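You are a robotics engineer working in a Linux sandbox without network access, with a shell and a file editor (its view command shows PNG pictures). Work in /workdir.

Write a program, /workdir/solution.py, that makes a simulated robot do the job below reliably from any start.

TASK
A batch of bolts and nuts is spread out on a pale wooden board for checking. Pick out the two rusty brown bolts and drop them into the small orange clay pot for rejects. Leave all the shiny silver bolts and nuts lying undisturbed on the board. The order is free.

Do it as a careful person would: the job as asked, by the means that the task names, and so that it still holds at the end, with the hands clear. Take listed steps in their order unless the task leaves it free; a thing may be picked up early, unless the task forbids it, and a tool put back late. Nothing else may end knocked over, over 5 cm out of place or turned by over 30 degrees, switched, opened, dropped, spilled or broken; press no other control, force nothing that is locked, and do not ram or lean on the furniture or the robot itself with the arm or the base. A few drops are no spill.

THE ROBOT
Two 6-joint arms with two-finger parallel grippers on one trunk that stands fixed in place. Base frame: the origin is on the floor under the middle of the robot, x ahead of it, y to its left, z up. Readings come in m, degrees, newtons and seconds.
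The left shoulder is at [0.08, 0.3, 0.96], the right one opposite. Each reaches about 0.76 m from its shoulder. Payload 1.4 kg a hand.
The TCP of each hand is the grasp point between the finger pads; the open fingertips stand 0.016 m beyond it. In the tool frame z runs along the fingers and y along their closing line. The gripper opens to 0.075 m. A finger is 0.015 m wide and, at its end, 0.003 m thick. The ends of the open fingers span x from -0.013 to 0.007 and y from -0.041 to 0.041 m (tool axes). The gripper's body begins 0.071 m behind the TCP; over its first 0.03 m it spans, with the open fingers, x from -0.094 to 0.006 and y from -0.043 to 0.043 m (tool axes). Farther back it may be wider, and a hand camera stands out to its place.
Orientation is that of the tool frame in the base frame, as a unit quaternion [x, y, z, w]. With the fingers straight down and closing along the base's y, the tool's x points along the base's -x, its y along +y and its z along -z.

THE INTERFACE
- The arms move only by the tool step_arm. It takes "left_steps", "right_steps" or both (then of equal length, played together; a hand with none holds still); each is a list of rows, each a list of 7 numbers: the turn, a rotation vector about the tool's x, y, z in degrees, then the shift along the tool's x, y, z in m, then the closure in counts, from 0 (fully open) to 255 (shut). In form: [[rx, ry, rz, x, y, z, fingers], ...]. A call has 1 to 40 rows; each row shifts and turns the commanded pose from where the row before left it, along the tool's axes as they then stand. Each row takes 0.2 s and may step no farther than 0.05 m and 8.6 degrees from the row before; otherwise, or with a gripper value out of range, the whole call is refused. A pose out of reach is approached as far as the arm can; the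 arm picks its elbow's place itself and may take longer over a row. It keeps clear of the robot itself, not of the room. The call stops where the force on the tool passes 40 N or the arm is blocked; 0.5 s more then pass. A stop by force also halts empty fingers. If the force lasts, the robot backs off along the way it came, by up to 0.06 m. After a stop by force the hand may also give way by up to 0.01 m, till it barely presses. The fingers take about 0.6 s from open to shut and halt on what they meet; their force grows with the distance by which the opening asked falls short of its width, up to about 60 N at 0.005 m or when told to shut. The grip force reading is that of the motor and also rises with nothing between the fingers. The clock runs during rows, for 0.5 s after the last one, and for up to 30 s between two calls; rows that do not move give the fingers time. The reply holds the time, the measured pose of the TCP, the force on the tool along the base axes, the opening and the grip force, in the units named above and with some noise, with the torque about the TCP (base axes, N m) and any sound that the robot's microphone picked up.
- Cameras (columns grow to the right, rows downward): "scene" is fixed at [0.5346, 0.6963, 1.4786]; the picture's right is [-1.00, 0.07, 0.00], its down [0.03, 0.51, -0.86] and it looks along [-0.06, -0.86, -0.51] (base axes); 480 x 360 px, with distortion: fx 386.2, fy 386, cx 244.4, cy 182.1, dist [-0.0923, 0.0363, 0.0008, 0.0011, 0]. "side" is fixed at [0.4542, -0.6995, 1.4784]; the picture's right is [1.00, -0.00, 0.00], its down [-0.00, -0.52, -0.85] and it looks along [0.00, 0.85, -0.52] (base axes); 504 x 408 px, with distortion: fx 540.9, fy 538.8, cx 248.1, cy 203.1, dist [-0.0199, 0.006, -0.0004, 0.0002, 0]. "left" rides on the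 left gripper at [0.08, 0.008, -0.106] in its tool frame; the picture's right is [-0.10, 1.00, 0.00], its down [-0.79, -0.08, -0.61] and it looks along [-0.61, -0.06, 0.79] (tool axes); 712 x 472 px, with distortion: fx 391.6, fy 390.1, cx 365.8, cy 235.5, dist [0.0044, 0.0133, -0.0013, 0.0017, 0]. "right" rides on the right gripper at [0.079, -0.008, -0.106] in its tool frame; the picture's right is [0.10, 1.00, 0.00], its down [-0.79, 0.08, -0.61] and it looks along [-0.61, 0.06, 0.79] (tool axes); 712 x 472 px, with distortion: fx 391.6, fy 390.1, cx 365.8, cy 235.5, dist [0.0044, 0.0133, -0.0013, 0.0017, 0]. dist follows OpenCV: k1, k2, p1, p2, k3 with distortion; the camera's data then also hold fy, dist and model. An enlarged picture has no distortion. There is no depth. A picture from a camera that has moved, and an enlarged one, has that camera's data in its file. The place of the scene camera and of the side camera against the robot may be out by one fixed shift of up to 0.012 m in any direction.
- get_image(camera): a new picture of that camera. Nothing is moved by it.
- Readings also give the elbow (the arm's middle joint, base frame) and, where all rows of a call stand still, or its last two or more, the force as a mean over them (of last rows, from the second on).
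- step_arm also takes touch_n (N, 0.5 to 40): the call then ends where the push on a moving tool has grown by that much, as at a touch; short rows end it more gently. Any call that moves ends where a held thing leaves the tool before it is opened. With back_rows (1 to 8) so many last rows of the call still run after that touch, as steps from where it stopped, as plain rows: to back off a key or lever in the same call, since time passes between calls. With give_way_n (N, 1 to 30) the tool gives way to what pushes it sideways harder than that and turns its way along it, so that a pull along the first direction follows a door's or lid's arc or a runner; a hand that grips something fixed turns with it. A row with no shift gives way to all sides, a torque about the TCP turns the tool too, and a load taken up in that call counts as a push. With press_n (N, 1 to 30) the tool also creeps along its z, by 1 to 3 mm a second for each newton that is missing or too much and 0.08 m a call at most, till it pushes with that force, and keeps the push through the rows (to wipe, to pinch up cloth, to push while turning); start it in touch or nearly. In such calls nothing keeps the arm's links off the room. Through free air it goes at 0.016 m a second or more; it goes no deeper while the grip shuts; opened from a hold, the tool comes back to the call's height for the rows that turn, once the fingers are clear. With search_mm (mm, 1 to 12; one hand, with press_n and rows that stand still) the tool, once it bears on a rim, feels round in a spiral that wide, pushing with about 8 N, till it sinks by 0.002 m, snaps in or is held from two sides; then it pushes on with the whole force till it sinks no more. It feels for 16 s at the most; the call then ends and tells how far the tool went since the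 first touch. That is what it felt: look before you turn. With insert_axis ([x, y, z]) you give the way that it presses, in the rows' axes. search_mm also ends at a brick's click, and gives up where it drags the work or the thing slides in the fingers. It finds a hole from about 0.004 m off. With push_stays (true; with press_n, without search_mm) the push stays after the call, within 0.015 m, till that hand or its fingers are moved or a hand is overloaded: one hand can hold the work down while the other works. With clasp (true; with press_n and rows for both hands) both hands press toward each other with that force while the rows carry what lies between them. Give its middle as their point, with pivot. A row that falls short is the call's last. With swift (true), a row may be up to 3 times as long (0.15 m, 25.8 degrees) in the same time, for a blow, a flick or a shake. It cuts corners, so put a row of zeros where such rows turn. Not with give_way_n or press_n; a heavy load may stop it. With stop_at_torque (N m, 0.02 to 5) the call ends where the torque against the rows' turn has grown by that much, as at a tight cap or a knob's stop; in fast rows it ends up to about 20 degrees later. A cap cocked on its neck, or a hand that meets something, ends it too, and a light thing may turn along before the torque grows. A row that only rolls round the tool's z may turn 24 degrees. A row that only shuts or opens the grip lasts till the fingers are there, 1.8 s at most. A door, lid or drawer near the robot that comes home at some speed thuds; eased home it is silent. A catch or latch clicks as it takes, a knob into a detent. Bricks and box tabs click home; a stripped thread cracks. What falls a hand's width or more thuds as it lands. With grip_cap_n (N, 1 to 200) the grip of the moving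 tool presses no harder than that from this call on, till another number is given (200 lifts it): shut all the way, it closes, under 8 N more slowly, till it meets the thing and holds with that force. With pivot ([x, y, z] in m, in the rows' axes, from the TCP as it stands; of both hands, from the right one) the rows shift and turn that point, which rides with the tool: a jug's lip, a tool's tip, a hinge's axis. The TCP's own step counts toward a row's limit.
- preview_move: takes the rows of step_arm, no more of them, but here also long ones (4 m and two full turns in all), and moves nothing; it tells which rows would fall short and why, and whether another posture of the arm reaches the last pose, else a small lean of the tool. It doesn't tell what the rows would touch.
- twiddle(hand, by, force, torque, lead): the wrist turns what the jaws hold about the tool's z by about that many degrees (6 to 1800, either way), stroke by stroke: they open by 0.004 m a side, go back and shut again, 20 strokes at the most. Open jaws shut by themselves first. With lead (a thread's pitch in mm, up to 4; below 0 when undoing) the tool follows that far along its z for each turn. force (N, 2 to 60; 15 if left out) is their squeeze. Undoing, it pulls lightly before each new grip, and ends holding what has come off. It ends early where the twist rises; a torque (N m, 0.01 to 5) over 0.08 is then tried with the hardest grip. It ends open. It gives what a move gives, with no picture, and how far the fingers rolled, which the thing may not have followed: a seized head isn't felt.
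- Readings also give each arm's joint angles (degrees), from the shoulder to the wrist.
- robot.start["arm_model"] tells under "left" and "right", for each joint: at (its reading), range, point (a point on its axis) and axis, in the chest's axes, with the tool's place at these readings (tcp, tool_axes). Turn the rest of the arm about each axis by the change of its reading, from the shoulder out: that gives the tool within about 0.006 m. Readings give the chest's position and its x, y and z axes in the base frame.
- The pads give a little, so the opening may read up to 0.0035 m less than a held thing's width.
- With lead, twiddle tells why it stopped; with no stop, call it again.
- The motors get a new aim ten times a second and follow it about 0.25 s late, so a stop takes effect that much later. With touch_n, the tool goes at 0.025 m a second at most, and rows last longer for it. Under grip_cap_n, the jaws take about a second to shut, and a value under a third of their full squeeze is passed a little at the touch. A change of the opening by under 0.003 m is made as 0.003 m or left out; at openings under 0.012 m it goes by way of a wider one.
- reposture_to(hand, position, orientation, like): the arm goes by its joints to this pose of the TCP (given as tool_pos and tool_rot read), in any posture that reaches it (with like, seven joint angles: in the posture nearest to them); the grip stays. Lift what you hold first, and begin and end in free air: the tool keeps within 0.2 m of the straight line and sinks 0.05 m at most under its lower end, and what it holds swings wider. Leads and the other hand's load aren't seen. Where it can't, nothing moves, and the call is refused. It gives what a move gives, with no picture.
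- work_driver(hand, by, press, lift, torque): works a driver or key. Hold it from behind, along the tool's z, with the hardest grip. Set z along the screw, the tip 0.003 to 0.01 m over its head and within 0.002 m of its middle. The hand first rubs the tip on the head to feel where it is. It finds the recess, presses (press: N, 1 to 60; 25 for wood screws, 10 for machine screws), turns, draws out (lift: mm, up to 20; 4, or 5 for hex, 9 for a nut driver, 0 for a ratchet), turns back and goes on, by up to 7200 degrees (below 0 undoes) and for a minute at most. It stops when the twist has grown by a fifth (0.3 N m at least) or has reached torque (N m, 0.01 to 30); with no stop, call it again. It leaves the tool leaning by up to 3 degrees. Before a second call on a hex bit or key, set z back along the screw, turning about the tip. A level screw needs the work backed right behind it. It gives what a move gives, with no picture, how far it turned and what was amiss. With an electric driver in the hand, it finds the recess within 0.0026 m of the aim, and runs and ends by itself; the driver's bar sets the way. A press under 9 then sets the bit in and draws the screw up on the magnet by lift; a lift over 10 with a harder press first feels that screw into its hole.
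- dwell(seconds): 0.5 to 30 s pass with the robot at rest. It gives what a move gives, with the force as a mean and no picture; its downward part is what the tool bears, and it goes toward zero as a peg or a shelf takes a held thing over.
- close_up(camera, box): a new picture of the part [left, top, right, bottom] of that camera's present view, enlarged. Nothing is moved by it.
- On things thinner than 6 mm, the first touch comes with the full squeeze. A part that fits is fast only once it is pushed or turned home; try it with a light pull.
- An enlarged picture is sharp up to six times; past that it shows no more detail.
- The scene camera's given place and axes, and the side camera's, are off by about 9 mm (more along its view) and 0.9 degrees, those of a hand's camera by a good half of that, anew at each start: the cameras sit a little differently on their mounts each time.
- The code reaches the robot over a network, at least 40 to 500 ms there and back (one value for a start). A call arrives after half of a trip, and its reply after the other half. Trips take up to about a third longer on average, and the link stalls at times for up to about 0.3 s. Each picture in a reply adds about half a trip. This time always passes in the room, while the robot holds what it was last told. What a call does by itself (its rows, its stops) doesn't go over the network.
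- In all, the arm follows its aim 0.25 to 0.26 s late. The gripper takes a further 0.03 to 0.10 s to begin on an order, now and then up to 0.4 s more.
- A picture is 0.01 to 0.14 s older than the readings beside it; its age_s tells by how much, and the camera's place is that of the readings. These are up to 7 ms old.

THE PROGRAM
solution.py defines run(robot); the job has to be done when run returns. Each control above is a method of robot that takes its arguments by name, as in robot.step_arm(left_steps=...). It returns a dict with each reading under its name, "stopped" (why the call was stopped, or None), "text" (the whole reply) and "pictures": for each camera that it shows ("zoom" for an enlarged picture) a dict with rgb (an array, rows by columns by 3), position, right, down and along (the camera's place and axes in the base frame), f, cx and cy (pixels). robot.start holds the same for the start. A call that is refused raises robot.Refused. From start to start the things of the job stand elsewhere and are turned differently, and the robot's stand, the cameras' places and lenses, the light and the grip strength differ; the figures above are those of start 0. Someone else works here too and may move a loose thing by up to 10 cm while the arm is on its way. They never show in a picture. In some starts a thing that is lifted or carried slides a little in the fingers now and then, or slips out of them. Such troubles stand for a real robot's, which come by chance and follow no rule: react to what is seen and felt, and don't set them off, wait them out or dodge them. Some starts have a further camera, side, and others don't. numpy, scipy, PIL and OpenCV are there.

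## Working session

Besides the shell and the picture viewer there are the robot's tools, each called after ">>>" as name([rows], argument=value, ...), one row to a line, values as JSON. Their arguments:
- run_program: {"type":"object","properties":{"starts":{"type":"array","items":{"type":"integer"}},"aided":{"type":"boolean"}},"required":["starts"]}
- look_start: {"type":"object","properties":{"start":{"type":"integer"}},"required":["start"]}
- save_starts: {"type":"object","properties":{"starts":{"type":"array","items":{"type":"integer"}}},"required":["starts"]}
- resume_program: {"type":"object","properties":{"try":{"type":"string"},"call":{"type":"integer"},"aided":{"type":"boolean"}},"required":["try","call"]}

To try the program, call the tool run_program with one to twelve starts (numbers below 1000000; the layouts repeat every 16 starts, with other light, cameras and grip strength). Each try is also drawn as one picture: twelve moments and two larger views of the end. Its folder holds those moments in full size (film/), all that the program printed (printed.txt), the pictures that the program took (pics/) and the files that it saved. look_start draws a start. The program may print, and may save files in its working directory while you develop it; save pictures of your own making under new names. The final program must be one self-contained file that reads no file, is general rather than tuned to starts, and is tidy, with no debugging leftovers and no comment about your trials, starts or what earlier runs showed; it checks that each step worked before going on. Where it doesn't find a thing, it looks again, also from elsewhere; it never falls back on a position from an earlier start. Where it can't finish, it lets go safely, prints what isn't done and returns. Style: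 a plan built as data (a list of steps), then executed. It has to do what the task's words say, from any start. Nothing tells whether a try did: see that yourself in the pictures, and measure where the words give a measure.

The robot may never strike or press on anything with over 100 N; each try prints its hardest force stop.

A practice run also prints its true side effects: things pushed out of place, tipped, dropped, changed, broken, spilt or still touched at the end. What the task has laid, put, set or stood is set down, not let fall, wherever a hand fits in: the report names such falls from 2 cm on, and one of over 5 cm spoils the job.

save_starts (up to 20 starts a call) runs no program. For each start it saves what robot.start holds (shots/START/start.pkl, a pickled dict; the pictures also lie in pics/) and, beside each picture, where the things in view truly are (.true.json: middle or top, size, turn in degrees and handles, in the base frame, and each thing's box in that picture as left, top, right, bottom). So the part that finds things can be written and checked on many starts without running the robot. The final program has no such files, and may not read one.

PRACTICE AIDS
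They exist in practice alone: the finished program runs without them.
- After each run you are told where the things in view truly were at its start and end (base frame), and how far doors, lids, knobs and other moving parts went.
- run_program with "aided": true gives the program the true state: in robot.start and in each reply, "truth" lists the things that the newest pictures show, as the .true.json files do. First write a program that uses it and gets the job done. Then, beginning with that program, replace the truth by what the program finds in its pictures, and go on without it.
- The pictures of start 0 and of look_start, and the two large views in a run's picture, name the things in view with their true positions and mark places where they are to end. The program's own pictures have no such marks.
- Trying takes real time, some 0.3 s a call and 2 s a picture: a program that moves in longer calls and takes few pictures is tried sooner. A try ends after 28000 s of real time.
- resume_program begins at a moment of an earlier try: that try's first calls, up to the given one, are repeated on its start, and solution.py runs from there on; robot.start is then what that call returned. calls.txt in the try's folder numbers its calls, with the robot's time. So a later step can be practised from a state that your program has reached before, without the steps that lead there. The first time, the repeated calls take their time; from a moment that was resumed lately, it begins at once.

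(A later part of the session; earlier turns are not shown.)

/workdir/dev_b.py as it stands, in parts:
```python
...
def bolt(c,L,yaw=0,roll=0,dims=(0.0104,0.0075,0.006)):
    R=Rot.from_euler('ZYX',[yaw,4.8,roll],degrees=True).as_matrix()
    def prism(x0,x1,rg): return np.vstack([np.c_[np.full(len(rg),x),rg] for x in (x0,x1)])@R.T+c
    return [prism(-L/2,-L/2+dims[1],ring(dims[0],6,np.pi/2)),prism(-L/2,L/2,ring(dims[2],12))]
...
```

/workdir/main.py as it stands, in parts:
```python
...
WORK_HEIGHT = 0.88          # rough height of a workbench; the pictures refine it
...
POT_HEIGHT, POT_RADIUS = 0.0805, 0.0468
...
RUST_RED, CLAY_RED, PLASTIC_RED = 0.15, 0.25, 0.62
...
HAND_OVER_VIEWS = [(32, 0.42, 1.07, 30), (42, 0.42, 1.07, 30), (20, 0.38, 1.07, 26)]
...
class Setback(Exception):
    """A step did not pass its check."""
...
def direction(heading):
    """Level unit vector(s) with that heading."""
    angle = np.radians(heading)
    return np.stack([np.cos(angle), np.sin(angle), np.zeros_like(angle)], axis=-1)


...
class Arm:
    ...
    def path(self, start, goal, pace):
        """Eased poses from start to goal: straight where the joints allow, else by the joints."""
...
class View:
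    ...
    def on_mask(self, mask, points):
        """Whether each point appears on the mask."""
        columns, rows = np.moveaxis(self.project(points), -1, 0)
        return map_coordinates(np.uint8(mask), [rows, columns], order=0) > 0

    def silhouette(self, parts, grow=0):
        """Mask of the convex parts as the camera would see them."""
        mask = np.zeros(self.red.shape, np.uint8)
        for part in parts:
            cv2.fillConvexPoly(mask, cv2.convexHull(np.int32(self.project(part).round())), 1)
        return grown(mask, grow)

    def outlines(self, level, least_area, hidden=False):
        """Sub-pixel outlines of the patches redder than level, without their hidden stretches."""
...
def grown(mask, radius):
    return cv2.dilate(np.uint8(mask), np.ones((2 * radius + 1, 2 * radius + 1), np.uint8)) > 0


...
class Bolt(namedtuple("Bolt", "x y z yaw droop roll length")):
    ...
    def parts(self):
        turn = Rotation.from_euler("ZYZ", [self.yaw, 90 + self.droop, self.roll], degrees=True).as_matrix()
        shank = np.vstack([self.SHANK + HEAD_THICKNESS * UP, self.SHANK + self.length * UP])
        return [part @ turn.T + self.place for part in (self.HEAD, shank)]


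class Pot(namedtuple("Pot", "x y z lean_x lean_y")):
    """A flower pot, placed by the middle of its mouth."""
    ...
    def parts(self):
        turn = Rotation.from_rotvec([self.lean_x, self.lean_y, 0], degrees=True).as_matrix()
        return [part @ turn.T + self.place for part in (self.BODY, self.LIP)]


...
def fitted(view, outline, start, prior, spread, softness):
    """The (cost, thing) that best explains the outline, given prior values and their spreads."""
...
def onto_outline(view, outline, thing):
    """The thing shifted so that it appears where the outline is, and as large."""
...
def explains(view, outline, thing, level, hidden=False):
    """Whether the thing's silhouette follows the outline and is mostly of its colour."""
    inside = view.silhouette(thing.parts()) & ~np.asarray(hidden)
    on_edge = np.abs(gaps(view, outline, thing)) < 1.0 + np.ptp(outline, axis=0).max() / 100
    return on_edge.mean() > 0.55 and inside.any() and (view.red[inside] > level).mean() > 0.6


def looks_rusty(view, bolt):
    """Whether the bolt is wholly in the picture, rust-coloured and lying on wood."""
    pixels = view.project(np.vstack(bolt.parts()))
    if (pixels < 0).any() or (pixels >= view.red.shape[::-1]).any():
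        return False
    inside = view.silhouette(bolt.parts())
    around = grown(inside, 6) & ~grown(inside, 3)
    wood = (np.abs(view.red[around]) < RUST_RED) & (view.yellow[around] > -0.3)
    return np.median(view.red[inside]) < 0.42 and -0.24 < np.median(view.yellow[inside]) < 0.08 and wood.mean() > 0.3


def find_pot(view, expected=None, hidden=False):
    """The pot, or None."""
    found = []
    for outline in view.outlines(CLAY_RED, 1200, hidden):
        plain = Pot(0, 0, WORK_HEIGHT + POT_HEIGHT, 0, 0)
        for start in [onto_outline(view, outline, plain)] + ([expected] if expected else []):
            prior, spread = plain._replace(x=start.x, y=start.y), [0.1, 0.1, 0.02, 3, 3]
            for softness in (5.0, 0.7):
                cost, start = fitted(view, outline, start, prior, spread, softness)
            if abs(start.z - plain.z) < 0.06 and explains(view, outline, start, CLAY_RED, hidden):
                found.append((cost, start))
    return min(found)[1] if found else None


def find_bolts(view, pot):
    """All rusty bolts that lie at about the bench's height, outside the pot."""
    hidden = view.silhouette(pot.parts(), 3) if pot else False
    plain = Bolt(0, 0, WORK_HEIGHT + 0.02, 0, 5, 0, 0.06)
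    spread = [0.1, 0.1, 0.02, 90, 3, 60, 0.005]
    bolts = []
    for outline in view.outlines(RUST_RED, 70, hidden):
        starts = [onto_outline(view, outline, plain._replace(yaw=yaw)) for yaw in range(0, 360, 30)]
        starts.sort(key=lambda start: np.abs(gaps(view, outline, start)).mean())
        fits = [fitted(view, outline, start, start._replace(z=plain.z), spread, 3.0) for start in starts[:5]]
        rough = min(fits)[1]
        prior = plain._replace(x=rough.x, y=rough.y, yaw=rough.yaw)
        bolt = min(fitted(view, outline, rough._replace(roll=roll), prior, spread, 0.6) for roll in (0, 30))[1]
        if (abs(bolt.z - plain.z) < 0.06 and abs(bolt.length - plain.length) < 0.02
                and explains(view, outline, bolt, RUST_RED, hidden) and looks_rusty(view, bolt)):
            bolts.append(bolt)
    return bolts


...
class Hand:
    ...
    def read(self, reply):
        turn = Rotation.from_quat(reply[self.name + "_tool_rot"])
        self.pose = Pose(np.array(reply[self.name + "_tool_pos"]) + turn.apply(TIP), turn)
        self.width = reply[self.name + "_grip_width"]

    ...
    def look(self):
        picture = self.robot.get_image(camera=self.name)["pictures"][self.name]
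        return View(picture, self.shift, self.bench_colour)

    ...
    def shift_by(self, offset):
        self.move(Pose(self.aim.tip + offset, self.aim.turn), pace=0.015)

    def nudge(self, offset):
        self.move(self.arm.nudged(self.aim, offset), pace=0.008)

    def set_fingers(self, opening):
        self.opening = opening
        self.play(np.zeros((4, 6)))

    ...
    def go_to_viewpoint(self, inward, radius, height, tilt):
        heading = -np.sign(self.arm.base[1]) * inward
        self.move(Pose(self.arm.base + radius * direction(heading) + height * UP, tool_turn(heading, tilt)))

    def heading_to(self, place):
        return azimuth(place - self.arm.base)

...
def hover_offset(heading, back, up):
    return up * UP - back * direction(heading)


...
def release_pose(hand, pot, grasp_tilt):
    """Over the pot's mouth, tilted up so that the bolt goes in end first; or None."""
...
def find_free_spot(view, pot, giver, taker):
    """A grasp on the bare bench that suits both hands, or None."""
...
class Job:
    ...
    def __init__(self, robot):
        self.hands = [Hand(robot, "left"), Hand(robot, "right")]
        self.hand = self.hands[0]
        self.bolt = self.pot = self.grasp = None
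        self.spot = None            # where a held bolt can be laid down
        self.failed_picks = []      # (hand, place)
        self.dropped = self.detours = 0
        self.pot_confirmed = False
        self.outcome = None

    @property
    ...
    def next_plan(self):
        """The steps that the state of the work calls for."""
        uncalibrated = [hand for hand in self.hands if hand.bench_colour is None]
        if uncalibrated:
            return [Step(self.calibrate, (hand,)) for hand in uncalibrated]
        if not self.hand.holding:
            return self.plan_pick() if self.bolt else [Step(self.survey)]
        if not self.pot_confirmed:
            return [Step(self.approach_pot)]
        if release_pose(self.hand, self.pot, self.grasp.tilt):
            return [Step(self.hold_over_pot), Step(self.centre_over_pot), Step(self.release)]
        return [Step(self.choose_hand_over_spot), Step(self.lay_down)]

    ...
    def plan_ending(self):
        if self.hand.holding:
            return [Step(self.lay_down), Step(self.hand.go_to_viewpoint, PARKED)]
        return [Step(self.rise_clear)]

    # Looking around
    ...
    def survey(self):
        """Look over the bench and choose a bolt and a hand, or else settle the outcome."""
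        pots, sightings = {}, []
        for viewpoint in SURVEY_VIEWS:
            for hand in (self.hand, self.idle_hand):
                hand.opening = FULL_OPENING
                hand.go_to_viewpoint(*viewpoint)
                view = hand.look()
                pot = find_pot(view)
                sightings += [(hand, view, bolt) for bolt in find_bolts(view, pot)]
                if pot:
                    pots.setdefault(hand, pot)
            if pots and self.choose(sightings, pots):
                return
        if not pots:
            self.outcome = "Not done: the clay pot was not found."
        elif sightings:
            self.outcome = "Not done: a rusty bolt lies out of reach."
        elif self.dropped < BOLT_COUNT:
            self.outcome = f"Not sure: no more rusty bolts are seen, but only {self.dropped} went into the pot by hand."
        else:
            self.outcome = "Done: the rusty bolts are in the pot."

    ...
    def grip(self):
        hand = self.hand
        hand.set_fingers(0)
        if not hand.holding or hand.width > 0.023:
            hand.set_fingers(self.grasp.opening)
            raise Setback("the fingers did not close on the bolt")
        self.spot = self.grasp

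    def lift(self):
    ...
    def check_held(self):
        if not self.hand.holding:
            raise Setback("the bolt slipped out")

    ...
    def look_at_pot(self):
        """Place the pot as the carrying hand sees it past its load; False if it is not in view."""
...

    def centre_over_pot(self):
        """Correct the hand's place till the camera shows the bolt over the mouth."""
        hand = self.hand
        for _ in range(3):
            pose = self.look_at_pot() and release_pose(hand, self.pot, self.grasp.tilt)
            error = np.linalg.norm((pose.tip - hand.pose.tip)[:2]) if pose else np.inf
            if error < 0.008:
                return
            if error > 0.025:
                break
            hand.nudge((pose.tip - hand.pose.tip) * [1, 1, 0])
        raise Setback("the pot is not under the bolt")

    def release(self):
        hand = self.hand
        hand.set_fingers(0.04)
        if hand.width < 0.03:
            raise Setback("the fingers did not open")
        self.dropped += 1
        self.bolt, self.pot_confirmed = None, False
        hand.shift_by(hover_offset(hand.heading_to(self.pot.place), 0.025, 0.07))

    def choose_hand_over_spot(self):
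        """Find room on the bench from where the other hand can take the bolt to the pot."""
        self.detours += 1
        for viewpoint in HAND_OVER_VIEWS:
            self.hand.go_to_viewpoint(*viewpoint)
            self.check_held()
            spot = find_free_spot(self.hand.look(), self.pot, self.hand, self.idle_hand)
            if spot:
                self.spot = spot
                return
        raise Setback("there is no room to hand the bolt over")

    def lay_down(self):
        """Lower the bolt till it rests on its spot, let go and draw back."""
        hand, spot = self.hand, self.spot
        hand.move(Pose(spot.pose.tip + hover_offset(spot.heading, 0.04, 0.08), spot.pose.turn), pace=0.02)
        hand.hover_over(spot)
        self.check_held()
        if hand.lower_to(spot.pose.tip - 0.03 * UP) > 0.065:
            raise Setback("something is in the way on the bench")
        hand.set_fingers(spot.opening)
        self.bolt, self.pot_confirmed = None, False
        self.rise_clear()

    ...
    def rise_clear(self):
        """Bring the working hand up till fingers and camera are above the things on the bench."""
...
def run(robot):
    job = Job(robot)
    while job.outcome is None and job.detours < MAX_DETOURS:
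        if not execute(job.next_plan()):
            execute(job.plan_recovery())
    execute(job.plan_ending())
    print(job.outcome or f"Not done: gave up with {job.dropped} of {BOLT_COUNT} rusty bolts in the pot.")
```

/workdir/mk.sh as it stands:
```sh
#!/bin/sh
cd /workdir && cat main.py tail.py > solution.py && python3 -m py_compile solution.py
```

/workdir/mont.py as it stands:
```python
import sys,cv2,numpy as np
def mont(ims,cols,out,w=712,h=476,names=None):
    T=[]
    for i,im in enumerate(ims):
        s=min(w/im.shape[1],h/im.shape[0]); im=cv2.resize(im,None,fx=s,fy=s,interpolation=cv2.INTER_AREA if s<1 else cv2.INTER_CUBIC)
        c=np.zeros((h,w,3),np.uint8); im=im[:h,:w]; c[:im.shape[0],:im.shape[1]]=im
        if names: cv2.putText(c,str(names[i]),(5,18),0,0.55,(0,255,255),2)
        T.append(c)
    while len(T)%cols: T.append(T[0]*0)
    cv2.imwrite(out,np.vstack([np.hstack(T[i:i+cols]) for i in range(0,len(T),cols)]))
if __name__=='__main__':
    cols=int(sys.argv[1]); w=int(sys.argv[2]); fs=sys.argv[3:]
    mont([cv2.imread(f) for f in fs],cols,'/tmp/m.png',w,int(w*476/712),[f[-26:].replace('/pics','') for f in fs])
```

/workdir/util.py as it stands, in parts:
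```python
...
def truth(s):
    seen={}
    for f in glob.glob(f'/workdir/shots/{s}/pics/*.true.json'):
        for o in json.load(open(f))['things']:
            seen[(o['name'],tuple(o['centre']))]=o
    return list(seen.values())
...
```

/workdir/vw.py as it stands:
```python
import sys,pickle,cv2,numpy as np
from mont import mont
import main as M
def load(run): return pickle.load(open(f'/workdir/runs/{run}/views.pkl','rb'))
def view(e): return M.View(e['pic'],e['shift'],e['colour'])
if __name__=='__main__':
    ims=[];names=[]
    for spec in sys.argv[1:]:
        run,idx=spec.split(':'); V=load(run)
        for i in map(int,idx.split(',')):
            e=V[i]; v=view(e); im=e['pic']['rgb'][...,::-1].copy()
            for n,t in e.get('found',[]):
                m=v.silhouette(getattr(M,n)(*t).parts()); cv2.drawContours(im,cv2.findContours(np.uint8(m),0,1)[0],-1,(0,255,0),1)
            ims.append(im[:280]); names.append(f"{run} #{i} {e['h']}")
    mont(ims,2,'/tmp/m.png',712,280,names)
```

```bash
cd /workdir && python3 - <<'E'
s=open('main.py').read()
def rep(a,b):
    global s
    assert s.count(a)==1,(s.count(a),a)
    s=s.replace(a,b)
a=s.index("def looks_rusty"); b=s.index("def find_bolts")
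s=s[:a]+'''def looks_rusty(view, bolt):
    """Whether the bolt is wholly in the picture, rust-coloured and lying on wood."""
    if view.share_shown(bolt) < 1:
        return False
    inside = view.silhouette(bolt.parts())
    around = grown(inside, 6) & ~grown(inside, 3)
    wood = (np.abs(view.red[around]) < RUST_RED) & (view.yellow[around] > -0.3)
    return np.median(view.red[inside]) < 0.42 and -0.24 < np.median(view.yellow[inside]) < 0.08 and wood.mean() > 0.3


def looks_like_pot(view, outline, pot, hidden):
    """Whether the pot stands upright at about the bench's height and has the colour of clay."""
    if abs(pot.z - POT_HEIGHT - WORK_HEIGHT) > 0.06 or np.hypot(pot.lean_x, pot.lean_y) > 12:
        return False
    inside = view.silhouette(pot.parts()) & ~np.asarray(hidden)
    return (explains(view, outline, pot, CLAY_RED, hidden) and 0.33 < np.median(view.red[inside]) < 0.52
            and -0.2 < np.median(view.yellow[inside]) < 0.06 and (view.red[inside] > PLASTIC_RED).mean() < 0.16)


def find_pot(view, expected=None, hidden=False):
    """The pot, or None. A pot that is half out of the picture counts only near where it is expected."""
    plain = Pot(0, 0, WORK_HEIGHT + POT_HEIGHT, 0, 0)
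    found = []
    for outline in view.outlines(CLAY_RED, 1200, hidden):
        free = onto_outline(view, outline, plain)
        trials = [(free, plain._replace(x=free.x, y=free.y), 0.1)]
        if expected:
            trials.append((expected, expected._replace(lean_x=0, lean_y=0), 0.02))
        for pot, prior, spread in trials:
            for softness in (5.0, 0.7):
                cost, pot = fitted(view, outline, pot, prior, [spread, spread, 0.02, 3, 3], softness)
            near = expected and np.linalg.norm(pot.place - expected.place) < 0.035
            if (near or view.share_shown(pot) > 0.7) and looks_like_pot(view, outline, pot, hidden):
                found.append((cost, pot))
    return min(found)[1] if found else None


'''+s[b:]
rep('''    def silhouette(self, parts, grow=0):''','''    def share_shown(self, thing):
        """The share of the thing's corners that lie within the picture."""
        return self.on_mask(np.ones_like(self.red), np.vstack(thing.parts())).mean()

    def silhouette(self, parts, grow=0):''')
rep('''        elif sightings:
''','''        elif any(np.linalg.norm((bolt.place - hand.arm.base)[:2]) < 0.95 for hand, _, bolt in sightings):
''')
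rep('''        if release_pose(self.hand, self.pot, self.grasp.tilt):
            return [''','''        if self.failed_drops < 2 and release_pose(self.hand, self.pot, self.grasp.tilt):
            return [''')
rep("self.dropped = self.detours = 0","self.dropped = self.failed_drops = self.detours = 0")
rep('''        self.spot = self.grasp
''','''        self.spot, self.pot_confirmed, self.failed_drops = self.grasp, False, 0
''')
a=s.index("    def centre_over_pot"); b=s.index("    def lay_down")
s=s[:a]+'''    def centre_over_pot(self):
        """Correct the hand's place till the camera shows the bolt over the mouth."""
        hand = self.hand
        for _ in range(3):
            if not self.look_at_pot():
                break
            heading = hand.heading_to(self.pot.place)
            beyond, aside = direction(heading + np.array([0, 90])) @ (hand.pose.tip - self.pot.place)
            if -0.008 < beyond < 0.021 and abs(aside) < 0.008:
                return
            pose = release_pose(hand, self.pot, self.grasp.tilt)
            if pose is None or np.linalg.norm((pose.tip - hand.pose.tip)[:2]) > 0.025:
                break
            hand.nudge((pose.tip - hand.pose.tip) * [1, 1, 0])
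        raise Setback("the pot is not under the bolt")

    def release(self):
        hand = self.hand
        hand.set_fingers(0.04)
        if hand.width < 0.03:
            raise Setback("the fingers did not open")
        self.dropped += 1
        self.bolt = None
        hand.shift_by(hover_offset(hand.heading_to(self.pot.place), 0.025, 0.07))

    def choose_hand_over_spot(self):
        """Find room on the bench from where the other hand can take the bolt; else it goes back where it lay."""
        self.detours += 1
        for viewpoint in HAND_OVER_VIEWS:
            self.hand.go_to_viewpoint(*viewpoint)
            self.check_held()
            spot = find_free_spot(self.hand.look(), self.pot, self.hand, self.idle_hand)
            if spot:
                self.spot = spot
                return

'''+s[b:]
rep('''        self.bolt, self.pot_confirmed = None, False
        self.rise_clear()
''','''        self.failed_picks.append((hand, spot.pose.tip))
        self.bolt = None
        self.rise_clear()
''')
rep('''        self.pot_confirmed = False
        if self.bolt and not self.hand.holding:
''','''        if self.hand.holding:
            self.failed_drops += 1
        elif self.bolt:
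''')
open('main.py','w').write(s)
E
./mk.sh
cat > dev_q.py <<'E'
import sys,glob,os; sys.path.insert(0,'/workdir')
import main as M, numpy as np, util, vw, cv2
from multiprocessing import Pool
POT={s:[o['centre'] for o in util.truth(s) if o['name']=='clay pot'][0] for s in range(16)}
def work(run):
    s=int(run.split('start')[-1]); rows=[]; last=None
    tr=np.array([*POT[s%16][:2],.962])
    for i,e in enumerate(vw.load(run)):
        if e['colour'] is None: continue
        old=[M.Pot(*t) for n,t in e.get('found',[]) if n=='Pot']
        if not old: continue
        v=vw.view(e); survey=e['width']>0.07 and e['tip'][2]>1.03
        p=M.find_pot(v,None if survey else last)
        d=lambda p: None if p is None else ((p.place-tr)*1e3).round().tolist()
        if p is None or np.linalg.norm(p.place-old[0].place)>0.006 or np.linalg.norm((p.place-tr)[:2])>0.03: rows.append((run,i,'survey' if survey else 'held' if e['width']<0.02 else 'insp','old',d(old[0]),'new',d(p),'share %.2f'%v.share_shown(old[0])))
        last=p or last
    return rows
if __name__=='__main__':
    runs=[os.path.basename(os.path.dirname(f)) for p in sys.argv[1:] for f in glob.glob(f'runs/{p}*/views.pkl')]
    for r in sum(Pool(2).map(work,runs),[]): print(*r)
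E
python3 dev_q.py 008 010
```

```text
008_start8 4 survey old [-5.0, -9.0, 6.0] new None share 0.62
008_start8 12 survey old [-2.0, -7.0, 6.0] new None share 0.69
008_start8 20 survey old [-2.0, -9.0, 7.0] new None share 0.65
008_start7 4 survey old [-13.0, -5.0, -29.0] new None share 0.34
008_start7 12 survey old [-14.0, -6.0, -29.0] new None share 0.31
008_start7 20 survey old [-14.0, -6.0, -29.0] new None share 0.31
008_start2 5 survey old [-11.0, -8.0, -10.0] new None share 0.52
008_start2 13 survey old [-11.0, -7.0, -10.0] new None share 0.52
008_start2 21 survey old [-11.0, -8.0, -11.0] new None share 0.52
008_start14 4 survey old [27.0, 4.0, -3.0] new None share 0.30
008_start14 20 survey old [27.0, 8.0, -3.0] new None share 0.31
010_start14 4 survey old [27.0, 5.0, -2.0] new None share 0.27
010_start14 18 held old [-84.0, 80.0, 37.0] new None share 0.76
010_start14 19 held old [-10.0, 5.0, 34.0] new [-2.0, -7.0, 15.0] share 0.75
010_start14 32 survey old [46.0, -0.0, -10.0] new None share 0.23
```

```bash
cd /workdir && python3 - <<'E'
s=open('main.py').read()
a=s.index("def find_pot"); b=s.index("def find_bolts")
s=s[:a]+'''def find_pot(view, expected=None, hidden=False):
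    """The pot, or None. A pot that is half out of the picture counts only near where it is expected."""
    plain = Pot(0, 0, WORK_HEIGHT + POT_HEIGHT, 0, 0)
    trials, found = [], []
    for outline in view.outlines(CLAY_RED, 1200, hidden):
        start = onto_outline(view, outline, plain)
        trials.append((outline, start, plain._replace(x=start.x, y=start.y), 0.1))
    if expected:
        points = np.vstack(expected.parts())
        elsewhere = ~view.silhouette([1.5 * points - 0.5 * points.mean(axis=0)])
        trials += [(outline, expected, expected._replace(lean_x=0, lean_y=0), 0.02)
                   for outline in view.outlines(CLAY_RED, 1200, elsewhere | hidden)]
    for outline, pot, prior, spread in trials:
        for softness in (5.0, 0.7):
            cost, pot = fitted(view, outline, pot, prior, [spread, spread, 0.02, 3, 3], softness)
        near = expected and np.linalg.norm(pot.place - expected.place) < 0.035
        if (near or view.share_shown(pot) > 0.5) and looks_like_pot(view, outline, pot, hidden):
            found.append((not near, cost, pot))
    return min(found)[-1] if found else None


'''+s[b:]
open('main.py','w').write(s)
E
./mk.sh; python3 dev_q.py 008 010
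```

```text
008_start7 4 survey old [-13.0, -5.0, -29.0] new None share 0.34
008_start7 12 survey old [-14.0, -6.0, -29.0] new None share 0.31
008_start7 20 survey old [-14.0, -6.0, -29.0] new None share 0.31
008_start14 4 survey old [27.0, 4.0, -3.0] new None share 0.30
008_start14 20 survey old [27.0, 8.0, -3.0] new None share 0.31
010_start14 4 survey old [27.0, 5.0, -2.0] new None share 0.27
010_start14 18 held old [-84.0, 80.0, 37.0] new [9.0, -12.0, 9.0] share 0.76
010_start14 19 held old [-10.0, 5.0, 34.0] new [-2.0, -7.0, 15.0] share 0.75
010_start14 32 survey old [46.0, -0.0, -10.0] new None share 0.23
```

>>> run_program(starts=[21,27,29,30,32,33,38,40])

```text
start 21: the program ran to its end; ended at 182 s after 123 calls; force stops 0; side effects: none; picture: runs/011_start21/film.png
truly, at the start (base frame, m): scrap bolt middle [0.65, 0.117, 0.906], turned 0.0 degrees; clay pot middle [0.608, -0.235, 0.921], turned 147.0 degrees; scrap bolt middle [0.68, 0.037, 0.906], turned 0.0 degrees; hex bolt middle [0.644, 0.077, 0.905], turned 0.0 degrees; hex bolt middle [0.633, 0.157, 0.904], turned 0.0 degrees; hex bolt middle [0.677, 0.007, 0.905], turned -1.0 degrees; hex bolt middle [0.685, 0.094, 0.903], turned 0.0 degrees; hex bolt middle [0.686, 0.166, 0.903], turned 0.0 degrees; hex bolt middle [0.63, -0.004, 0.904], turned -3.0 degrees; hex nut middle [0.69, 0.117, 0.904], turned 0.0 degrees; hex nut middle [0.597, 0.037, 0.905], turned 0.0 degrees; sign board middle [0.64, 0.077, 0.889], turned 90.0 degrees; wood block middle [0.825, 0.2, 0.925], turned -85.0 degrees
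truly, at the end (base frame, m): scrap bolt middle [0.605, -0.239, 0.905], turned -146.0 degrees; clay pot middle [0.605, -0.235, 0.921], turned 146.0 degrees; scrap bolt middle [0.615, -0.226, 0.917], turned -29.0 degrees; hex bolt middle [0.644, 0.077, 0.905], turned 0.0 degrees; hex bolt middle [0.633, 0.157, 0.904], turned 0.0 degrees; hex bolt middle [0.677, 0.007, 0.905], turned -1.0 degrees; hex bolt middle [0.686, 0.094, 0.903], turned 0.0 degrees; hex bolt middle [0.687, 0.166, 0.903], turned 0.0 degrees; hex bolt middle [0.63, -0.004, 0.904], turned -3.0 degrees; hex nut middle [0.69, 0.117, 0.904], turned 0.0 degrees; hex nut middle [0.597, 0.037, 0.905], turned 0.0 degrees; sign board middle [0.64, 0.077, 0.889], turned 90.0 degrees
truly, parts that move: cordless drill chuck turns from 0 (shut) to 360 (open) degrees: 0 at the start, 0 to 0 on the way, 0 at the end; cordless drill trigger slides from 0 (shut) to 8 (open) mm: -0 at the start, -0 to -0 on the way, -0 at the end; deck screw slides from 0 (shut) to 27 (open) mm: 0 at the start, 0 to 0 on the way, 0 at the end
centre_over_pot: the pot is not under the bolt
Done: the rusty bolts are in the pot.

start 27: the program ran to its end; ended at 109 s after 81 calls; force stops 0; side effects: none; picture: runs/011_start27/film.png
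truly, at the start (base frame, m): scrap bolt middle [0.6, -0.097, 0.906], turned 0.0 degrees; clay pot middle [0.575, -0.337, 0.921], turned 21.0 degrees; scrap bolt middle [0.63, -0.177, 0.906], turned 0.0 degrees; hex bolt middle [0.594, -0.137, 0.905], turned 0.0 degrees; hex bolt middle [0.583, -0.057, 0.904], turned 0.0 degrees; hex bolt middle [0.627, -0.207, 0.905], turned -1.0 degrees; hex bolt middle [0.635, -0.12, 0.903], turned 0.0 degrees; hex bolt middle [0.636, -0.048, 0.903], turned 0.0 degrees; hex bolt middle [0.58, -0.218, 0.904], turned -3.0 degrees; hex nut middle [0.64, -0.097, 0.904], turned 0.0 degrees; hex nut middle [0.547, -0.177, 0.905], turned 0.0 degrees; sign board middle [0.59, -0.137, 0.889], turned 90.0 degrees; wood block middle [0.775, 0.25, 0.925], turned -85.0 degrees; deck screw middle [0.6, -0.62, 0.981], slid to 0.0 (shut 0.0, open 0.027); battery pack middle [0.83, -0.3, 0.911], turned 8.0 degrees; yellow sponge middle [0.8, 0.475, 0.9]
truly, at the end (base frame, m): scrap bolt middle [0.576, -0.329, 0.91], turned 72.0 degrees; clay pot middle [0.574, -0.336, 0.921], turned 27.0 degrees; scrap bolt middle [0.563, -0.327, 0.918], turned 150.0 degrees; hex bolt middle [0.594, -0.137, 0.905], turned 0.0 degrees; hex bolt middle [0.583, -0.057, 0.904], turned 0.0 degrees; hex bolt middle [0.627, -0.207, 0.905], turned -1.0 degrees; hex bolt middle [0.635, -0.12, 0.903], turned 0.0 degrees; hex bolt middle [0.637, -0.048, 0.903], turned 0.0 degrees; hex bolt middle [0.58, -0.218, 0.904], turned -3.0 degrees; hex nut middle [0.64, -0.097, 0.904], turned 0.0 degrees; hex nut middle [0.547, -0.177, 0.905], turned 0.0 degrees; sign board middle [0.59, -0.137, 0.889], turned 90.0 degrees; wood block middle [0.775, 0.25, 0.925], turned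 -85.0 degrees; cordless drill chuck middle [0.768, -0.096, 1.107], turned to 0.0 degrees (shut 0.0, open 360.0); deck screw middle [0.6, -0.62, 0.981], slid to 0.0 (shut 0.0, open 0.027)
truly, parts that move: deck screw slides from 0 (shut) to 27 (open) mm: 0 at the start, 0 to 0 on the way, 0 at the end; cordless drill chuck turns from 0 (shut) to 360 (open) degrees: 0 at the start, 0 to 0 on the way, 0 at the end; cordless drill trigger slides from 0 (shut) to 8 (open) mm: -0 at the start, -0 to -0 on the way, -0 at the end
Done: the rusty bolts are in the pot.

start 29: the program ran to its end; ended at 166 s after 85 calls; force stops 0; side effects: none; picture: runs/011_start29/film.png
truly, at the start (base frame, m): scrap bolt middle [0.6, -0.039, 0.906], turned 0.0 degrees; clay pot middle [0.53, -0.421, 0.921], turned 175.0 degrees; scrap bolt middle [0.63, -0.119, 0.906], turned 0.0 degrees; hex bolt middle [0.594, -0.079, 0.905], turned 0.0 degrees; hex bolt middle [0.583, 0.001, 0.904], turned 0.0 degrees; hex bolt middle [0.627, -0.149, 0.905], turned -1.0 degrees; hex bolt middle [0.635, -0.062, 0.903], turned 0.0 degrees; hex bolt middle [0.636, 0.01, 0.903], turned 0.0 degrees; hex bolt middle [0.58, -0.16, 0.904], turned -3.0 degrees; hex nut middle [0.64, -0.039, 0.904], turned 0.0 degrees; hex nut middle [0.547, -0.119, 0.905], turned 0.0 degrees; sign board middle [0.59, -0.079, 0.889], turned 90.0 degrees; deck screw middle [0.6, -0.57, 0.981], slid to 0.0 (shut 0.0, open 0.027); wood block middle [0.775, 0.3, 0.925], turned -85.0 degrees; screw board middle [0.6, -0.65, 0.918], turned -90.0 degrees; deck screw middle [0.6, -0.65, 0.981], slid to 0.0 (shut 0.0, open 0.027)
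truly, at the end (base frame, m): scrap bolt middle [0.539, -0.433, 0.913], turned -8.0 degrees; clay pot middle [0.529, -0.421, 0.921], turned 175.0 degrees; scrap bolt middle [0.526, -0.424, 0.914], turned -104.0 degrees; hex bolt middle [0.594, -0.079, 0.905], turned 0.0 degrees; hex bolt middle [0.583, 0.001, 0.904], turned 0.0 degrees; hex bolt middle [0.627, -0.149, 0.905], turned -1.0 degrees; hex bolt middle [0.636, -0.062, 0.903], turned 0.0 degrees; hex bolt middle [0.637, 0.01, 0.903], turned 0.0 degrees; hex bolt middle [0.58, -0.16, 0.904], turned -3.0 degrees; hex nut middle [0.64, -0.039, 0.904], turned 0.0 degrees; hex nut middle [0.547, -0.119, 0.905], turned 0.0 degrees; sign board middle [0.59, -0.079, 0.889], turned 90.0 degrees; deck screw middle [0.6, -0.57, 0.981], slid to 0.0 (shut 0.0, open 0.027); wood block middle [0.775, 0.3, 0.925], turned -85.0 degrees; cordless drill chuck middle [0.768, -0.046, 1.107], turned to 0.0 degrees (shut 0.0, open 360.0)
truly, parts that move: deck screw slides from 0 (shut) to 27 (open) mm: 0 at the start, 0 to 0 on the way, 0 at the end; cordless drill chuck turns from 0 (shut) to 360 (open) degrees: 0 at the start, 0 to 0 on the way, 0 at the end; cordless drill trigger slides from 0 (shut) to 8 (open) mm: -0 at the start, -0 to -0 on the way, -0 at the end
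Done: the rusty bolts are in the pot.

start 30: the program ran to its end; ended at 120 s after 81 calls; force stops 0; side effects: none; picture: runs/011_start30/film.png
truly, at the start (base frame, m): scrap bolt middle [0.6, 0.088, 0.906], turned 0.0 degrees; clay pot middle [0.549, -0.301, 0.921], turned -50.0 degrees; scrap bolt middle [0.63, 0.008, 0.906], turned 0.0 degrees; hex bolt middle [0.594, 0.048, 0.905], turned 0.0 degrees; hex bolt middle [0.583, 0.128, 0.904], turned 0.0 degrees; hex bolt middle [0.627, -0.022, 0.905], turned -1.0 degrees; hex bolt middle [0.635, 0.065, 0.903], turned 0.0 degrees; hex bolt middle [0.636, 0.137, 0.903], turned 0.0 degrees; hex bolt middle [0.58, -0.033, 0.904], turned -3.0 degrees; hex nut middle [0.64, 0.088, 0.904], turned 0.0 degrees; hex nut middle [0.547, 0.008, 0.905], turned 0.0 degrees; sign board middle [0.59, 0.048, 0.889], turned 90.0 degrees; wood block middle [0.775, 0.3, 0.925], turned -85.0 degrees; screw board middle [0.6, -0.65, 0.918], turned -90.0 degrees; battery pack middle [0.83, -0.25, 0.911], turned 8.0 degrees
truly, at the end (base frame, m): scrap bolt middle [0.556, -0.292, 0.913], turned -45.0 degrees; clay pot middle [0.549, -0.301, 0.921], turned -50.0 degrees; scrap bolt middle [0.537, -0.311, 0.918], turned 79.0 degrees; hex bolt middle [0.594, 0.048, 0.905], turned 0.0 degrees; hex bolt middle [0.583, 0.128, 0.904], turned 0.0 degrees; hex bolt middle [0.627, -0.022, 0.905], turned -1.0 degrees; hex bolt middle [0.638, 0.063, 0.903], turned -1.0 degrees; hex bolt middle [0.637, 0.137, 0.903], turned 0.0 degrees; hex bolt middle [0.58, -0.033, 0.904], turned -3.0 degrees; hex nut middle [0.64, 0.088, 0.904], turned 0.0 degrees; hex nut middle [0.547, 0.008, 0.905], turned 0.0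 degrees; sign board middle [0.59, 0.048, 0.889], turned 90.0 degrees; wood block middle [0.775, 0.3, 0.925], turned -85.0 degrees; cordless drill chuck middle [0.768, -0.046, 1.107], turned to 0.0 degrees (shut 0.0, open 360.0)
truly, parts that move: deck screw slides from 0 (shut) to 27 (open) mm: 0 at the start, 0 to 0 on the way, 0 at the end; cordless drill chuck turns from 0 (shut) to 360 (open) degrees: 0 at the start, 0 to 0 on the way, 0 at the end; cordless drill trigger slides from 0 (shut) to 8 (open) mm: -0 at the start, -0 to -0 on the way, -0 at the end
Done: the rusty bolts are in the pot.

start 32: the program ran to its end; ended at 121 s after 82 calls; force stops 0; side effects: none; picture: runs/011_start32/film.png
truly, at the start (base frame, m): scrap bolt middle [0.6, 0.155, 0.906], turned 0.0 degrees; clay pot middle [0.574, -0.202, 0.921], turned 37.0 degrees; scrap bolt middle [0.63, 0.075, 0.906], turned 0.0 degrees; hex bolt middle [0.594, 0.115, 0.905], turned 0.0 degrees; hex bolt middle [0.583, 0.195, 0.904], turned 0.0 degrees; hex bolt middle [0.627, 0.045, 0.905], turned -1.0 degrees; hex bolt middle [0.635, 0.132, 0.903], turned 0.0 degrees; hex bolt middle [0.636, 0.204, 0.903], turned 0.0 degrees; hex bolt middle [0.58, 0.034, 0.904], turned -3.0 degrees; hex nut middle [0.64, 0.155, 0.904], turned 0.0 degrees; hex nut middle [0.547, 0.075, 0.905], turned 0.0 degrees; sign board middle [0.59, 0.115, 0.889], turned 90.0 degrees; wood block middle [0.775, 0.2, 0.925], turned -85.0 degrees; yellow sponge middle [0.8, 0.425, 0.9]
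truly, at the end (base frame, m): scrap bolt middle [0.57, -0.198, 0.907], turned 179.0 degrees; clay pot middle [0.573, -0.201, 0.921], turned 37.0 degrees; scrap bolt middle [0.578, -0.216, 0.918], turned -13.0 degrees; hex bolt middle [0.594, 0.115, 0.905], turned 0.0 degrees; hex bolt middle [0.583, 0.195, 0.904], turned 0.0 degrees; hex bolt middle [0.627, 0.045, 0.905], turned -1.0 degrees; hex bolt middle [0.636, 0.132, 0.903], turned 0.0 degrees; hex bolt middle [0.637, 0.204, 0.903], turned 0.0 degrees; hex bolt middle [0.58, 0.034, 0.904], turned -3.0 degrees; hex nut middle [0.64, 0.155, 0.904], turned 0.0 degrees; hex nut middle [0.547, 0.075, 0.905], turned 0.0 degrees; sign board middle [0.59, 0.115, 0.889], turned 90.0 degrees; cordless drill chuck middle [0.768, -0.146, 1.107], turned to 0.0 degrees (shut 0.0, open 360.0); wood block middle [0.775, 0.2, 0.925], turned -85.0 degrees
truly, parts that move: cordless drill chuck turns from 0 (shut) to 360 (open) degrees: 0 at the start, 0 to 0 on the way, 0 at the end; cordless drill trigger slides from 0 (shut) to 8 (open) mm: -0 at the start, -0 to -0 on the way, -0 at the end; deck screw slides from 0 (shut) to 27 (open) mm: 0 at the start, 0 to 0 on the way, 0 at the end
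Done: the rusty bolts are in the pot.

start 33: the program ran to its end; ended at 172 s after 118 calls; force stops 0; side effects: none; picture: runs/011_start33/film.png
truly, at the start (base frame, m): scrap bolt middle [0.6, 0.0, 0.906], turned 0.0 degrees; clay pot middle [0.56, -0.275, 0.921], turned 94.0 degrees; scrap bolt middle [0.63, -0.08, 0.906], turned 0.0 degrees; hex bolt middle [0.594, -0.04, 0.905], turned 0.0 degrees; hex bolt middle [0.583, 0.04, 0.904], turned 0.0 degrees; hex bolt middle [0.627, -0.11, 0.905], turned -1.0 degrees; hex bolt middle [0.635, -0.023, 0.903], turned 0.0 degrees; hex bolt middle [0.636, 0.049, 0.903], turned 0.0 degrees; hex bolt middle [0.58, -0.121, 0.904], turned -3.0 degrees; hex nut middle [0.64, 0.0, 0.904], turned 0.0 degrees; hex nut middle [0.547, -0.08, 0.905], turned 0.0 degrees; sign board middle [0.59, -0.04, 0.889], turned 90.0 degrees; wood block middle [0.775, 0.2, 0.925], turned -85.0 degrees; yellow sponge middle [0.8, 0.425, 0.9]; deck screw middle [0.6, -0.67, 0.981], slid to 0.0 (shut 0.0, open 0.027)
truly, at the end (base frame, m): scrap bolt middle [0.554, -0.285, 0.913], turned -114.0 degrees; clay pot middle [0.55, -0.269, 0.921], turned 101.0 degrees; scrap bolt middle [0.545, -0.267, 0.913], turned -168.0 degrees; hex bolt middle [0.594, -0.04, 0.905], turned 0.0 degrees; hex bolt middle [0.583, 0.04, 0.904], turned 0.0 degrees; hex bolt middle [0.627, -0.11, 0.905], turned -1.0 degrees; hex bolt middle [0.636, -0.023, 0.903], turned 0.0 degrees; hex bolt middle [0.637, 0.049, 0.903], turned 0.0 degrees; hex bolt middle [0.58, -0.121, 0.904], turned -3.0 degrees; hex nut middle [0.64, 0.0, 0.904], turned 0.0 degrees; hex nut middle [0.547, -0.08, 0.905], turned 0.0 degrees; sign board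 middle [0.59, -0.04, 0.889], turned 90.0 degrees; cordless drill chuck middle [0.768, -0.146, 1.107], turned to 0.0 degrees (shut 0.0, open 360.0); wood block middle [0.775, 0.2, 0.925], turned -85.0 degrees
truly, parts that move: deck screw slides from 0 (shut) to 27 (open) mm: 0 at the start, 0 to 0 on the way, 0 at the end; cordless drill chuck turns from 0 (shut) to 360 (open) degrees: 0 at the start, 0 to 0 on the way, 0 at the end; cordless drill trigger slides from 0 (shut) to 8 (open) mm: -0 at the start, -0 to -0 on the way, -0 at the end
Done: the rusty bolts are in the pot.

start 38: the program ran to its end; ended at 117 s after 81 calls; force stops 0; side effects: none; picture: runs/011_start38/film.png
truly, at the start (base frame, m): scrap bolt middle [0.65, 0.262, 0.906], turned 0.0 degrees; clay pot middle [0.588, -0.09, 0.921], turned -179.0 degrees; scrap bolt middle [0.68, 0.182, 0.906], turned 0.0 degrees; hex bolt middle [0.644, 0.222, 0.905], turned 0.0 degrees; hex bolt middle [0.633, 0.302, 0.904], turned 0.0 degrees; hex bolt middle [0.677, 0.152, 0.905], turned -1.0 degrees; hex bolt middle [0.685, 0.239, 0.903], turned 0.0 degrees; hex bolt middle [0.686, 0.311, 0.903], turned 0.0 degrees; hex bolt middle [0.63, 0.141, 0.904], turned -3.0 degrees; hex nut middle [0.69, 0.262, 0.904], turned 0.0 degrees; hex nut middle [0.597, 0.182, 0.905], turned 0.0 degrees; sign board middle [0.64, 0.222, 0.889], turned 90.0 degrees; wood block middle [0.825, 0.25, 0.925], turned -85.0 degrees
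truly, at the end (base frame, m): scrap bolt middle [0.6, -0.091, 0.913], turned 31.0 degrees; clay pot middle [0.589, -0.091, 0.921], turned -179.0 degrees; scrap bolt middle [0.594, -0.07, 0.919], turned 125.0 degrees; hex bolt middle [0.644, 0.222, 0.905], turned 0.0 degrees; hex bolt middle [0.633, 0.302, 0.904], turned 0.0 degrees; hex bolt middle [0.677, 0.152, 0.905], turned -1.0 degrees; hex bolt middle [0.686, 0.239, 0.903], turned 0.0 degrees; hex bolt middle [0.687, 0.311, 0.903], turned 0.0 degrees; hex bolt middle [0.63, 0.141, 0.904], turned -3.0 degrees; hex nut middle [0.69, 0.262, 0.904], turned 0.0 degrees; hex nut middle [0.597, 0.182, 0.905], turned 0.0 degrees; sign board middle [0.64, 0.222, 0.889], turned 90.0 degrees
truly, parts that move: cordless drill chuck turns from 0 (shut) to 360 (open) degrees: 0 at the start, 0 to 0 on the way, 0 at the end; deck screw slides from 0 (shut) to 27 (open) mm: 0 at the start, 0 to 0 on the way, 0 at the end; cordless drill trigger slides from 0 (shut) to 8 (open) mm: -0 at the start, -0 to -0 on the way, -0 at the end
Done: the rusty bolts are in the pot.

start 40: the program ran to its end; ended at 178 s after 106 calls; force stops 0; side effects: none; picture: runs/011_start40/film.png
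truly, at the start (base frame, m): scrap bolt middle [0.553, 0.14, 0.906], turned 0.0 degrees; clay pot middle [0.569, -0.208, 0.921], turned 103.0 degrees; scrap bolt middle [0.583, 0.06, 0.906], turned 0.0 degrees; hex bolt middle [0.547, 0.1, 0.905], turned 0.0 degrees; hex bolt middle [0.536, 0.18, 0.904], turned 0.0 degrees; hex bolt middle [0.58, 0.03, 0.905], turned -1.0 degrees; hex bolt middle [0.588, 0.117, 0.903], turned 0.0 degrees; hex bolt middle [0.589, 0.189, 0.903], turned 0.0 degrees; hex bolt middle [0.533, 0.019, 0.904], turned -3.0 degrees; hex nut middle [0.593, 0.14, 0.904], turned 0.0 degrees; hex nut middle [0.5, 0.06, 0.905], turned 0.0 degrees; sign board middle [0.543, 0.1, 0.889], turned 90.0 degrees; wood block middle [0.775, 0.3, 0.925], turned -85.0 degrees; screw board middle [0.6, -0.65, 0.918], turned -90.0 degrees; battery pack middle [0.83, -0.25, 0.911], turned 8.0 degrees
truly, at the end (base frame, m): scrap bolt middle [0.583, -0.21, 0.913], turned 28.0 degrees; clay pot middle [0.569, -0.208, 0.921], turned 103.0 degrees; scrap bolt middle [0.568, -0.193, 0.918], turned 84.0 degrees; hex bolt middle [0.547, 0.1, 0.905], turned 0.0 degrees; hex bolt middle [0.536, 0.18, 0.904], turned 0.0 degrees; hex bolt middle [0.58, 0.03, 0.905], turned -1.0 degrees; hex bolt middle [0.588, 0.117, 0.903], turned 0.0 degrees; hex bolt middle [0.59, 0.189, 0.903], turned 0.0 degrees; hex bolt middle [0.533, 0.019, 0.904], turned -3.0 degrees; hex nut middle [0.594, 0.14, 0.904], turned 0.0 degrees; hex nut middle [0.5, 0.06, 0.905], turned 0.0 degrees; sign board middle [0.543, 0.1, 0.889], turned 90.0 degrees; wood block middle [0.775, 0.3, 0.925], turned -85.0 degrees; cordless drill chuck middle [0.768, -0.046, 1.107], turned to 0.0 degrees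 (shut 0.0, open 360.0)
truly, parts that move: deck screw slides from 0 (shut) to 27 (open) mm: 0 at the start, 0 to 0 on the way, 0 at the end; cordless drill chuck turns from 0 (shut) to 360 (open) degrees: 0 at the start, 0 to 0 on the way, 0 at the end; cordless drill trigger slides from 0 (shut) to 8 (open) mm: -0 at the start, -0 to -0 on the way, -0 at the end
inspect_bolt: no rusty bolt lies there
inspect_bolt: no rusty bolt lies there
Done: the rusty bolts are in the pot.
```

```bash
cd /workdir && for s in 33 21 40; do grep -E "^STEP" runs/011_start$s/log.txt | awk '{printf "%s ",substr($2,1,8)}'; echo; done; grep -E "find_pot  Pot|STEP release|STEP lay|sound|thud" runs/011_start33/log.txt | cut -c1-90 | head -40; grep -B9 SETBACK runs/011_start40/log.txt | cut -c1-150;  grep -A14 "STEP hold_over" runs/011_start33/log.txt | grep -v -E "survey" | cut -c1-150
```

```text
calibrat calibrat survey go_to_vi inspect_ hover line_up straddle grip lift approach choose_h lay_down survey go_to_vi inspect_ hover line_up straddle grip lift approach hold_ove centre_o release survey go_to_vi inspect_ hover line_up straddle grip lift approach hold_ove centre_o release survey rise_cle 
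calibrat calibrat survey go_to_vi inspect_ hover line_up straddle grip lift approach hold_ove centre_o note_set rise_cle choose_h lay_down survey go_to_vi inspect_ hover line_up straddle grip lift approach hold_ove centre_o release survey go_to_vi inspect_ hover line_up straddle grip lift approach hold_ove centre_o release survey rise_cle 
calibrat calibrat survey go_to_vi inspect_ note_set rise_cle survey go_to_vi inspect_ hover line_up straddle grip lift approach hold_ove centre_o release survey go_to_vi inspect_ note_set rise_cle survey go_to_vi inspect_ hover line_up straddle grip lift approach hold_ove centre_o release survey rise_cle 
      find_pot  Pot[568.8, -273.5, 964.8] lean 0.2 -1.8
      find_pot  Pot[565.6, -280.3, 952.2] lean -0.1 -1.1
      find_pot  Pot[570.2, -280.5, 959.2] lean -1.6 -1.2
STEP lay_down []
      find_pot  Pot[568.9, -273.4, 964.5] lean 0.2 -1.7
      find_pot  Pot[561.7, -271.4, 965.8] lean -0.2 -2.9
      find_pot  Pot[565.3, -274.9, 964.4] lean 0.5 -2.1
      find_pot  Pot[562.0, -274.6, 967.9] lean 0.6 -3.1
STEP release []
      find_pot  Pot[558.9, -267.8, 964.9] lean 0.2 -1.9
      find_pot  Pot[555.5, -268.4, 963.7] lean 0.6 -2.2
      find_pot  Pot[551.2, -269.5, 968.0] lean 0.1 0.4
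STEP release []
      find_pot  Pot[558.0, -267.0, 964.8] lean 0.2 -1.9
      find_pot  Pot[557.4, -270.9, 947.6] lean 1.1 -1.2
      find_pot  Pot[558.7, -275.9, 962.9] lean -1.2 -1.7
      find_pot  Pot[557.1, -268.2, 965.6] lean 0.0 -1.3
      choose_grasp right Grasp[578.1, 55.1, 882.1] heading=-1.2 tilt=44 opening=0.025 cost=2.75
      choose_grasp right Grasp[558.6, 146.1, 877.0] heading=0.601 tilt=46 opening=0.025 cost=5.37
STEP go_to_viewpoint [-30, 0.38, 1.08, 28]
    move r t21.0 goal [389.2, -489.9, 1080.0] tilt 28 err [-0.2, 1.5, 0.6] w 0.075 F [-3.1, 2.5, -3.5] q [65.0, 74.6]  
STEP inspect_bolt []
    move l t23.2 goal [482.0, 169.1, 966.4] tilt 28 err [-0.2, 0.2, 7.0] w 0.075 F [-1.3, 0.7, 1.6] q [80.2, 51.1]  
    look #6 left
      find_pot  None
      find_bolts  
SETBACK no rusty bolt lies there
--
      choose_grasp left Grasp[548.3, 144.6, 873.9] heading=1.58 tilt=30 opening=0.025 cost=0
      choose_grasp right Grasp[555.4, 145.5, 879.5] heading=1.58 tilt=46 opening=0.025 cost=5.37
STEP go_to_viewpoint [-30, 0.38, 1.08, 28]
    move r t91.2 goal [389.2, -489.9, 1080.0] tilt 28 err [-1.1, 1.2, 2.8] w 0.0748 F [-3.6, 2.0, -3.2] q [64.2, 75.1]  
STEP inspect_bolt []
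    move l t93.4 goal [478.3, 168.7, 968.9] tilt 28 err [-1.1, 0.2, -0.3] w 0.075 F [0.1, -0.1, 1.4] q [82.3, 50.0]  
    look #17 left
      find_pot  None
      find_bolts  
SETBACK no rusty bolt lies there
STEP hold_over_pot []
    move r t103.0 goal [567.3, -274.8, 1021.4] tilt 60 err [-2.3, 0.7, -9.2] w 0.0099 F [1.7, 0.9, -1.2] q [101.4, 10.8]  
    move r t104.7 goal [580.4, -274.5, 991.0] tilt 60 err [-3.1, 0.5, 1.9] w 0.0099 F [1.2, 0.9, 1.9] q [103.6, 4.7]  
STEP centre_over_pot []
    look #21 right
      find_pot  Pot[562.0, -274.6, 967.9] lean 0.6 -3.1
STEP release []
    fingers 0.04 w 0.04 G 0.2 tip [579.5, -273.9, 995.1]  
    move r t108.4 goal [555.5, -275.8, 1061.0] tilt 60 err [0.6, 0.5, -8.9] w 0.04 F [0.7, 0.5, -1.9] q [96.6, 17.7]  
    move r t110.8 goal [431.8, -220.9, 1080.0] tilt 28 err [-0.8, -0.2, -0.1] w 0.075 F [-1.7, 0.2, -0.7] q [65.6, 74.0]  
    look #22 right
      find_pot  Pot[558.9, -267.8, 964.9] lean 0.2 -1.9
      find_bolts  Bolt[614.1, -75.7, 911.6] yaw-0.8 dr3.2 roll-1 L64
    move l t114.5 goal [431.8, 221.1, 1080.0] tilt 28 err [2.0, 0.9, 1.2] w 0.0747 F [-3.6, 2.0, -3.9] q [59.5, 78.6]  
--
STEP hold_over_pot []
    move r t141.0 goal [557.5, -268.2, 1020.7] tilt 74 err [-0.9, 1.5, -10.6] w 0.0099 F [3.3, 0.6, 0.4] q [121.0, -15.6]  
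    move r t142.8 goal [569.9, -268.2, 991.0] tilt 74 err [-2.1, 1.0, -0.5] w 0.0099 F [-0.9, 1.2, 1.6] q [122.7, -22.4]  
STEP centre_over_pot []
    look #29 right
      find_pot  Pot[551.2, -269.5, 968.0] lean 0.1 0.4
STEP release []
    fingers 0.04 w 0.0398 G 0.0 tip [569.0, -267.8, 992.7]  
    move r t146.4 goal [545.0, -269.8, 1061.0] tilt 74 err [0.6, 0.5, -8.0] w 0.0398 F [0.1, -0.3, -1.8] q [117.4, -7.9]  
    move r t149.4 goal [431.8, -220.9, 1080.0] tilt 28 err [0.0, -0.2, 1.0] w 0.075 F [-4.2, -1.5, -3.0] q [65.2, 74.1]  
    look #30 right
      find_pot  Pot[558.0, -267.0, 964.8] lean 0.2 -1.9
      find_bolts  
    move l t152.9 goal [431.8, 221.1, 1080.0] tilt 28 err [0.9, 1.9, -0.5] w 0.0747 F [-4.6, 1.6, -3.7] q [60.7, 78.0]  
```

```bash
cd /workdir && python3 vw.py 011_start40:6,9,17,20 011_start33:21,22; sed -n 11,26p runs/011_start33/log.txt | cut -c1-170
```

```text
    move r t7.9 goal [420.1, -299.9, 1020.0] tilt 20 err [-0.7, -1.0, -6.7] w 0.075 F [-0.5, 0.0, -2.3] q [79.0, 69.5]  
    look #2 right
      camera_shift  [0.0, -4.5, 5.0]
    move r t9.7 goal [412.2, -225.1, 1040.0] tilt 22 err [-0.1, -0.1, -4.7] w 0.075 F [-0.3, -0.2, -2.7] q [75.5, 71.8]  
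    look #3 right
      camera_shift  [0.7, -4.1, 5.2]
STEP survey []
    move l t11.1 goal [431.8, 221.1, 1080.0] tilt 28 err [-0.4, 0.5, 1.9] w 0.075 F [-5.6, 1.1, -5.8] q [64.7, 74.6]  
    look #4 left
      find_pot  None
      find_bolts  Bolt[574.9, 7.6, 900.5] yaw-0.4 dr4.8 roll4 L56; Bolt[594.8, -66.2, 902.6] yaw0.0 dr5.7 roll-4 L64
    move r t13.3 goal [431.8, -220.9, 1080.0] tilt 28 err [-1.1, -0.8, 1.1] w 0.075 F [-4.7, -1.6, -4.4] q [65.2, 74.4]  
    look #5 right
      find_pot  Pot[568.8, -273.5, 964.8] lean 0.2 -1.8
      find_bolts  Bolt[613.5, -76.1, 911.9] yaw-0.5 dr3.6 roll1 L64; Bolt[594.6, 11.3, 906.1] yaw0.6 dr4.7 roll2 L58
      choose_grasp left Grasp[604.5, 7.4, 890.6] heading=-0.361 tilt=46 opening=0.025 cost=0.971
```

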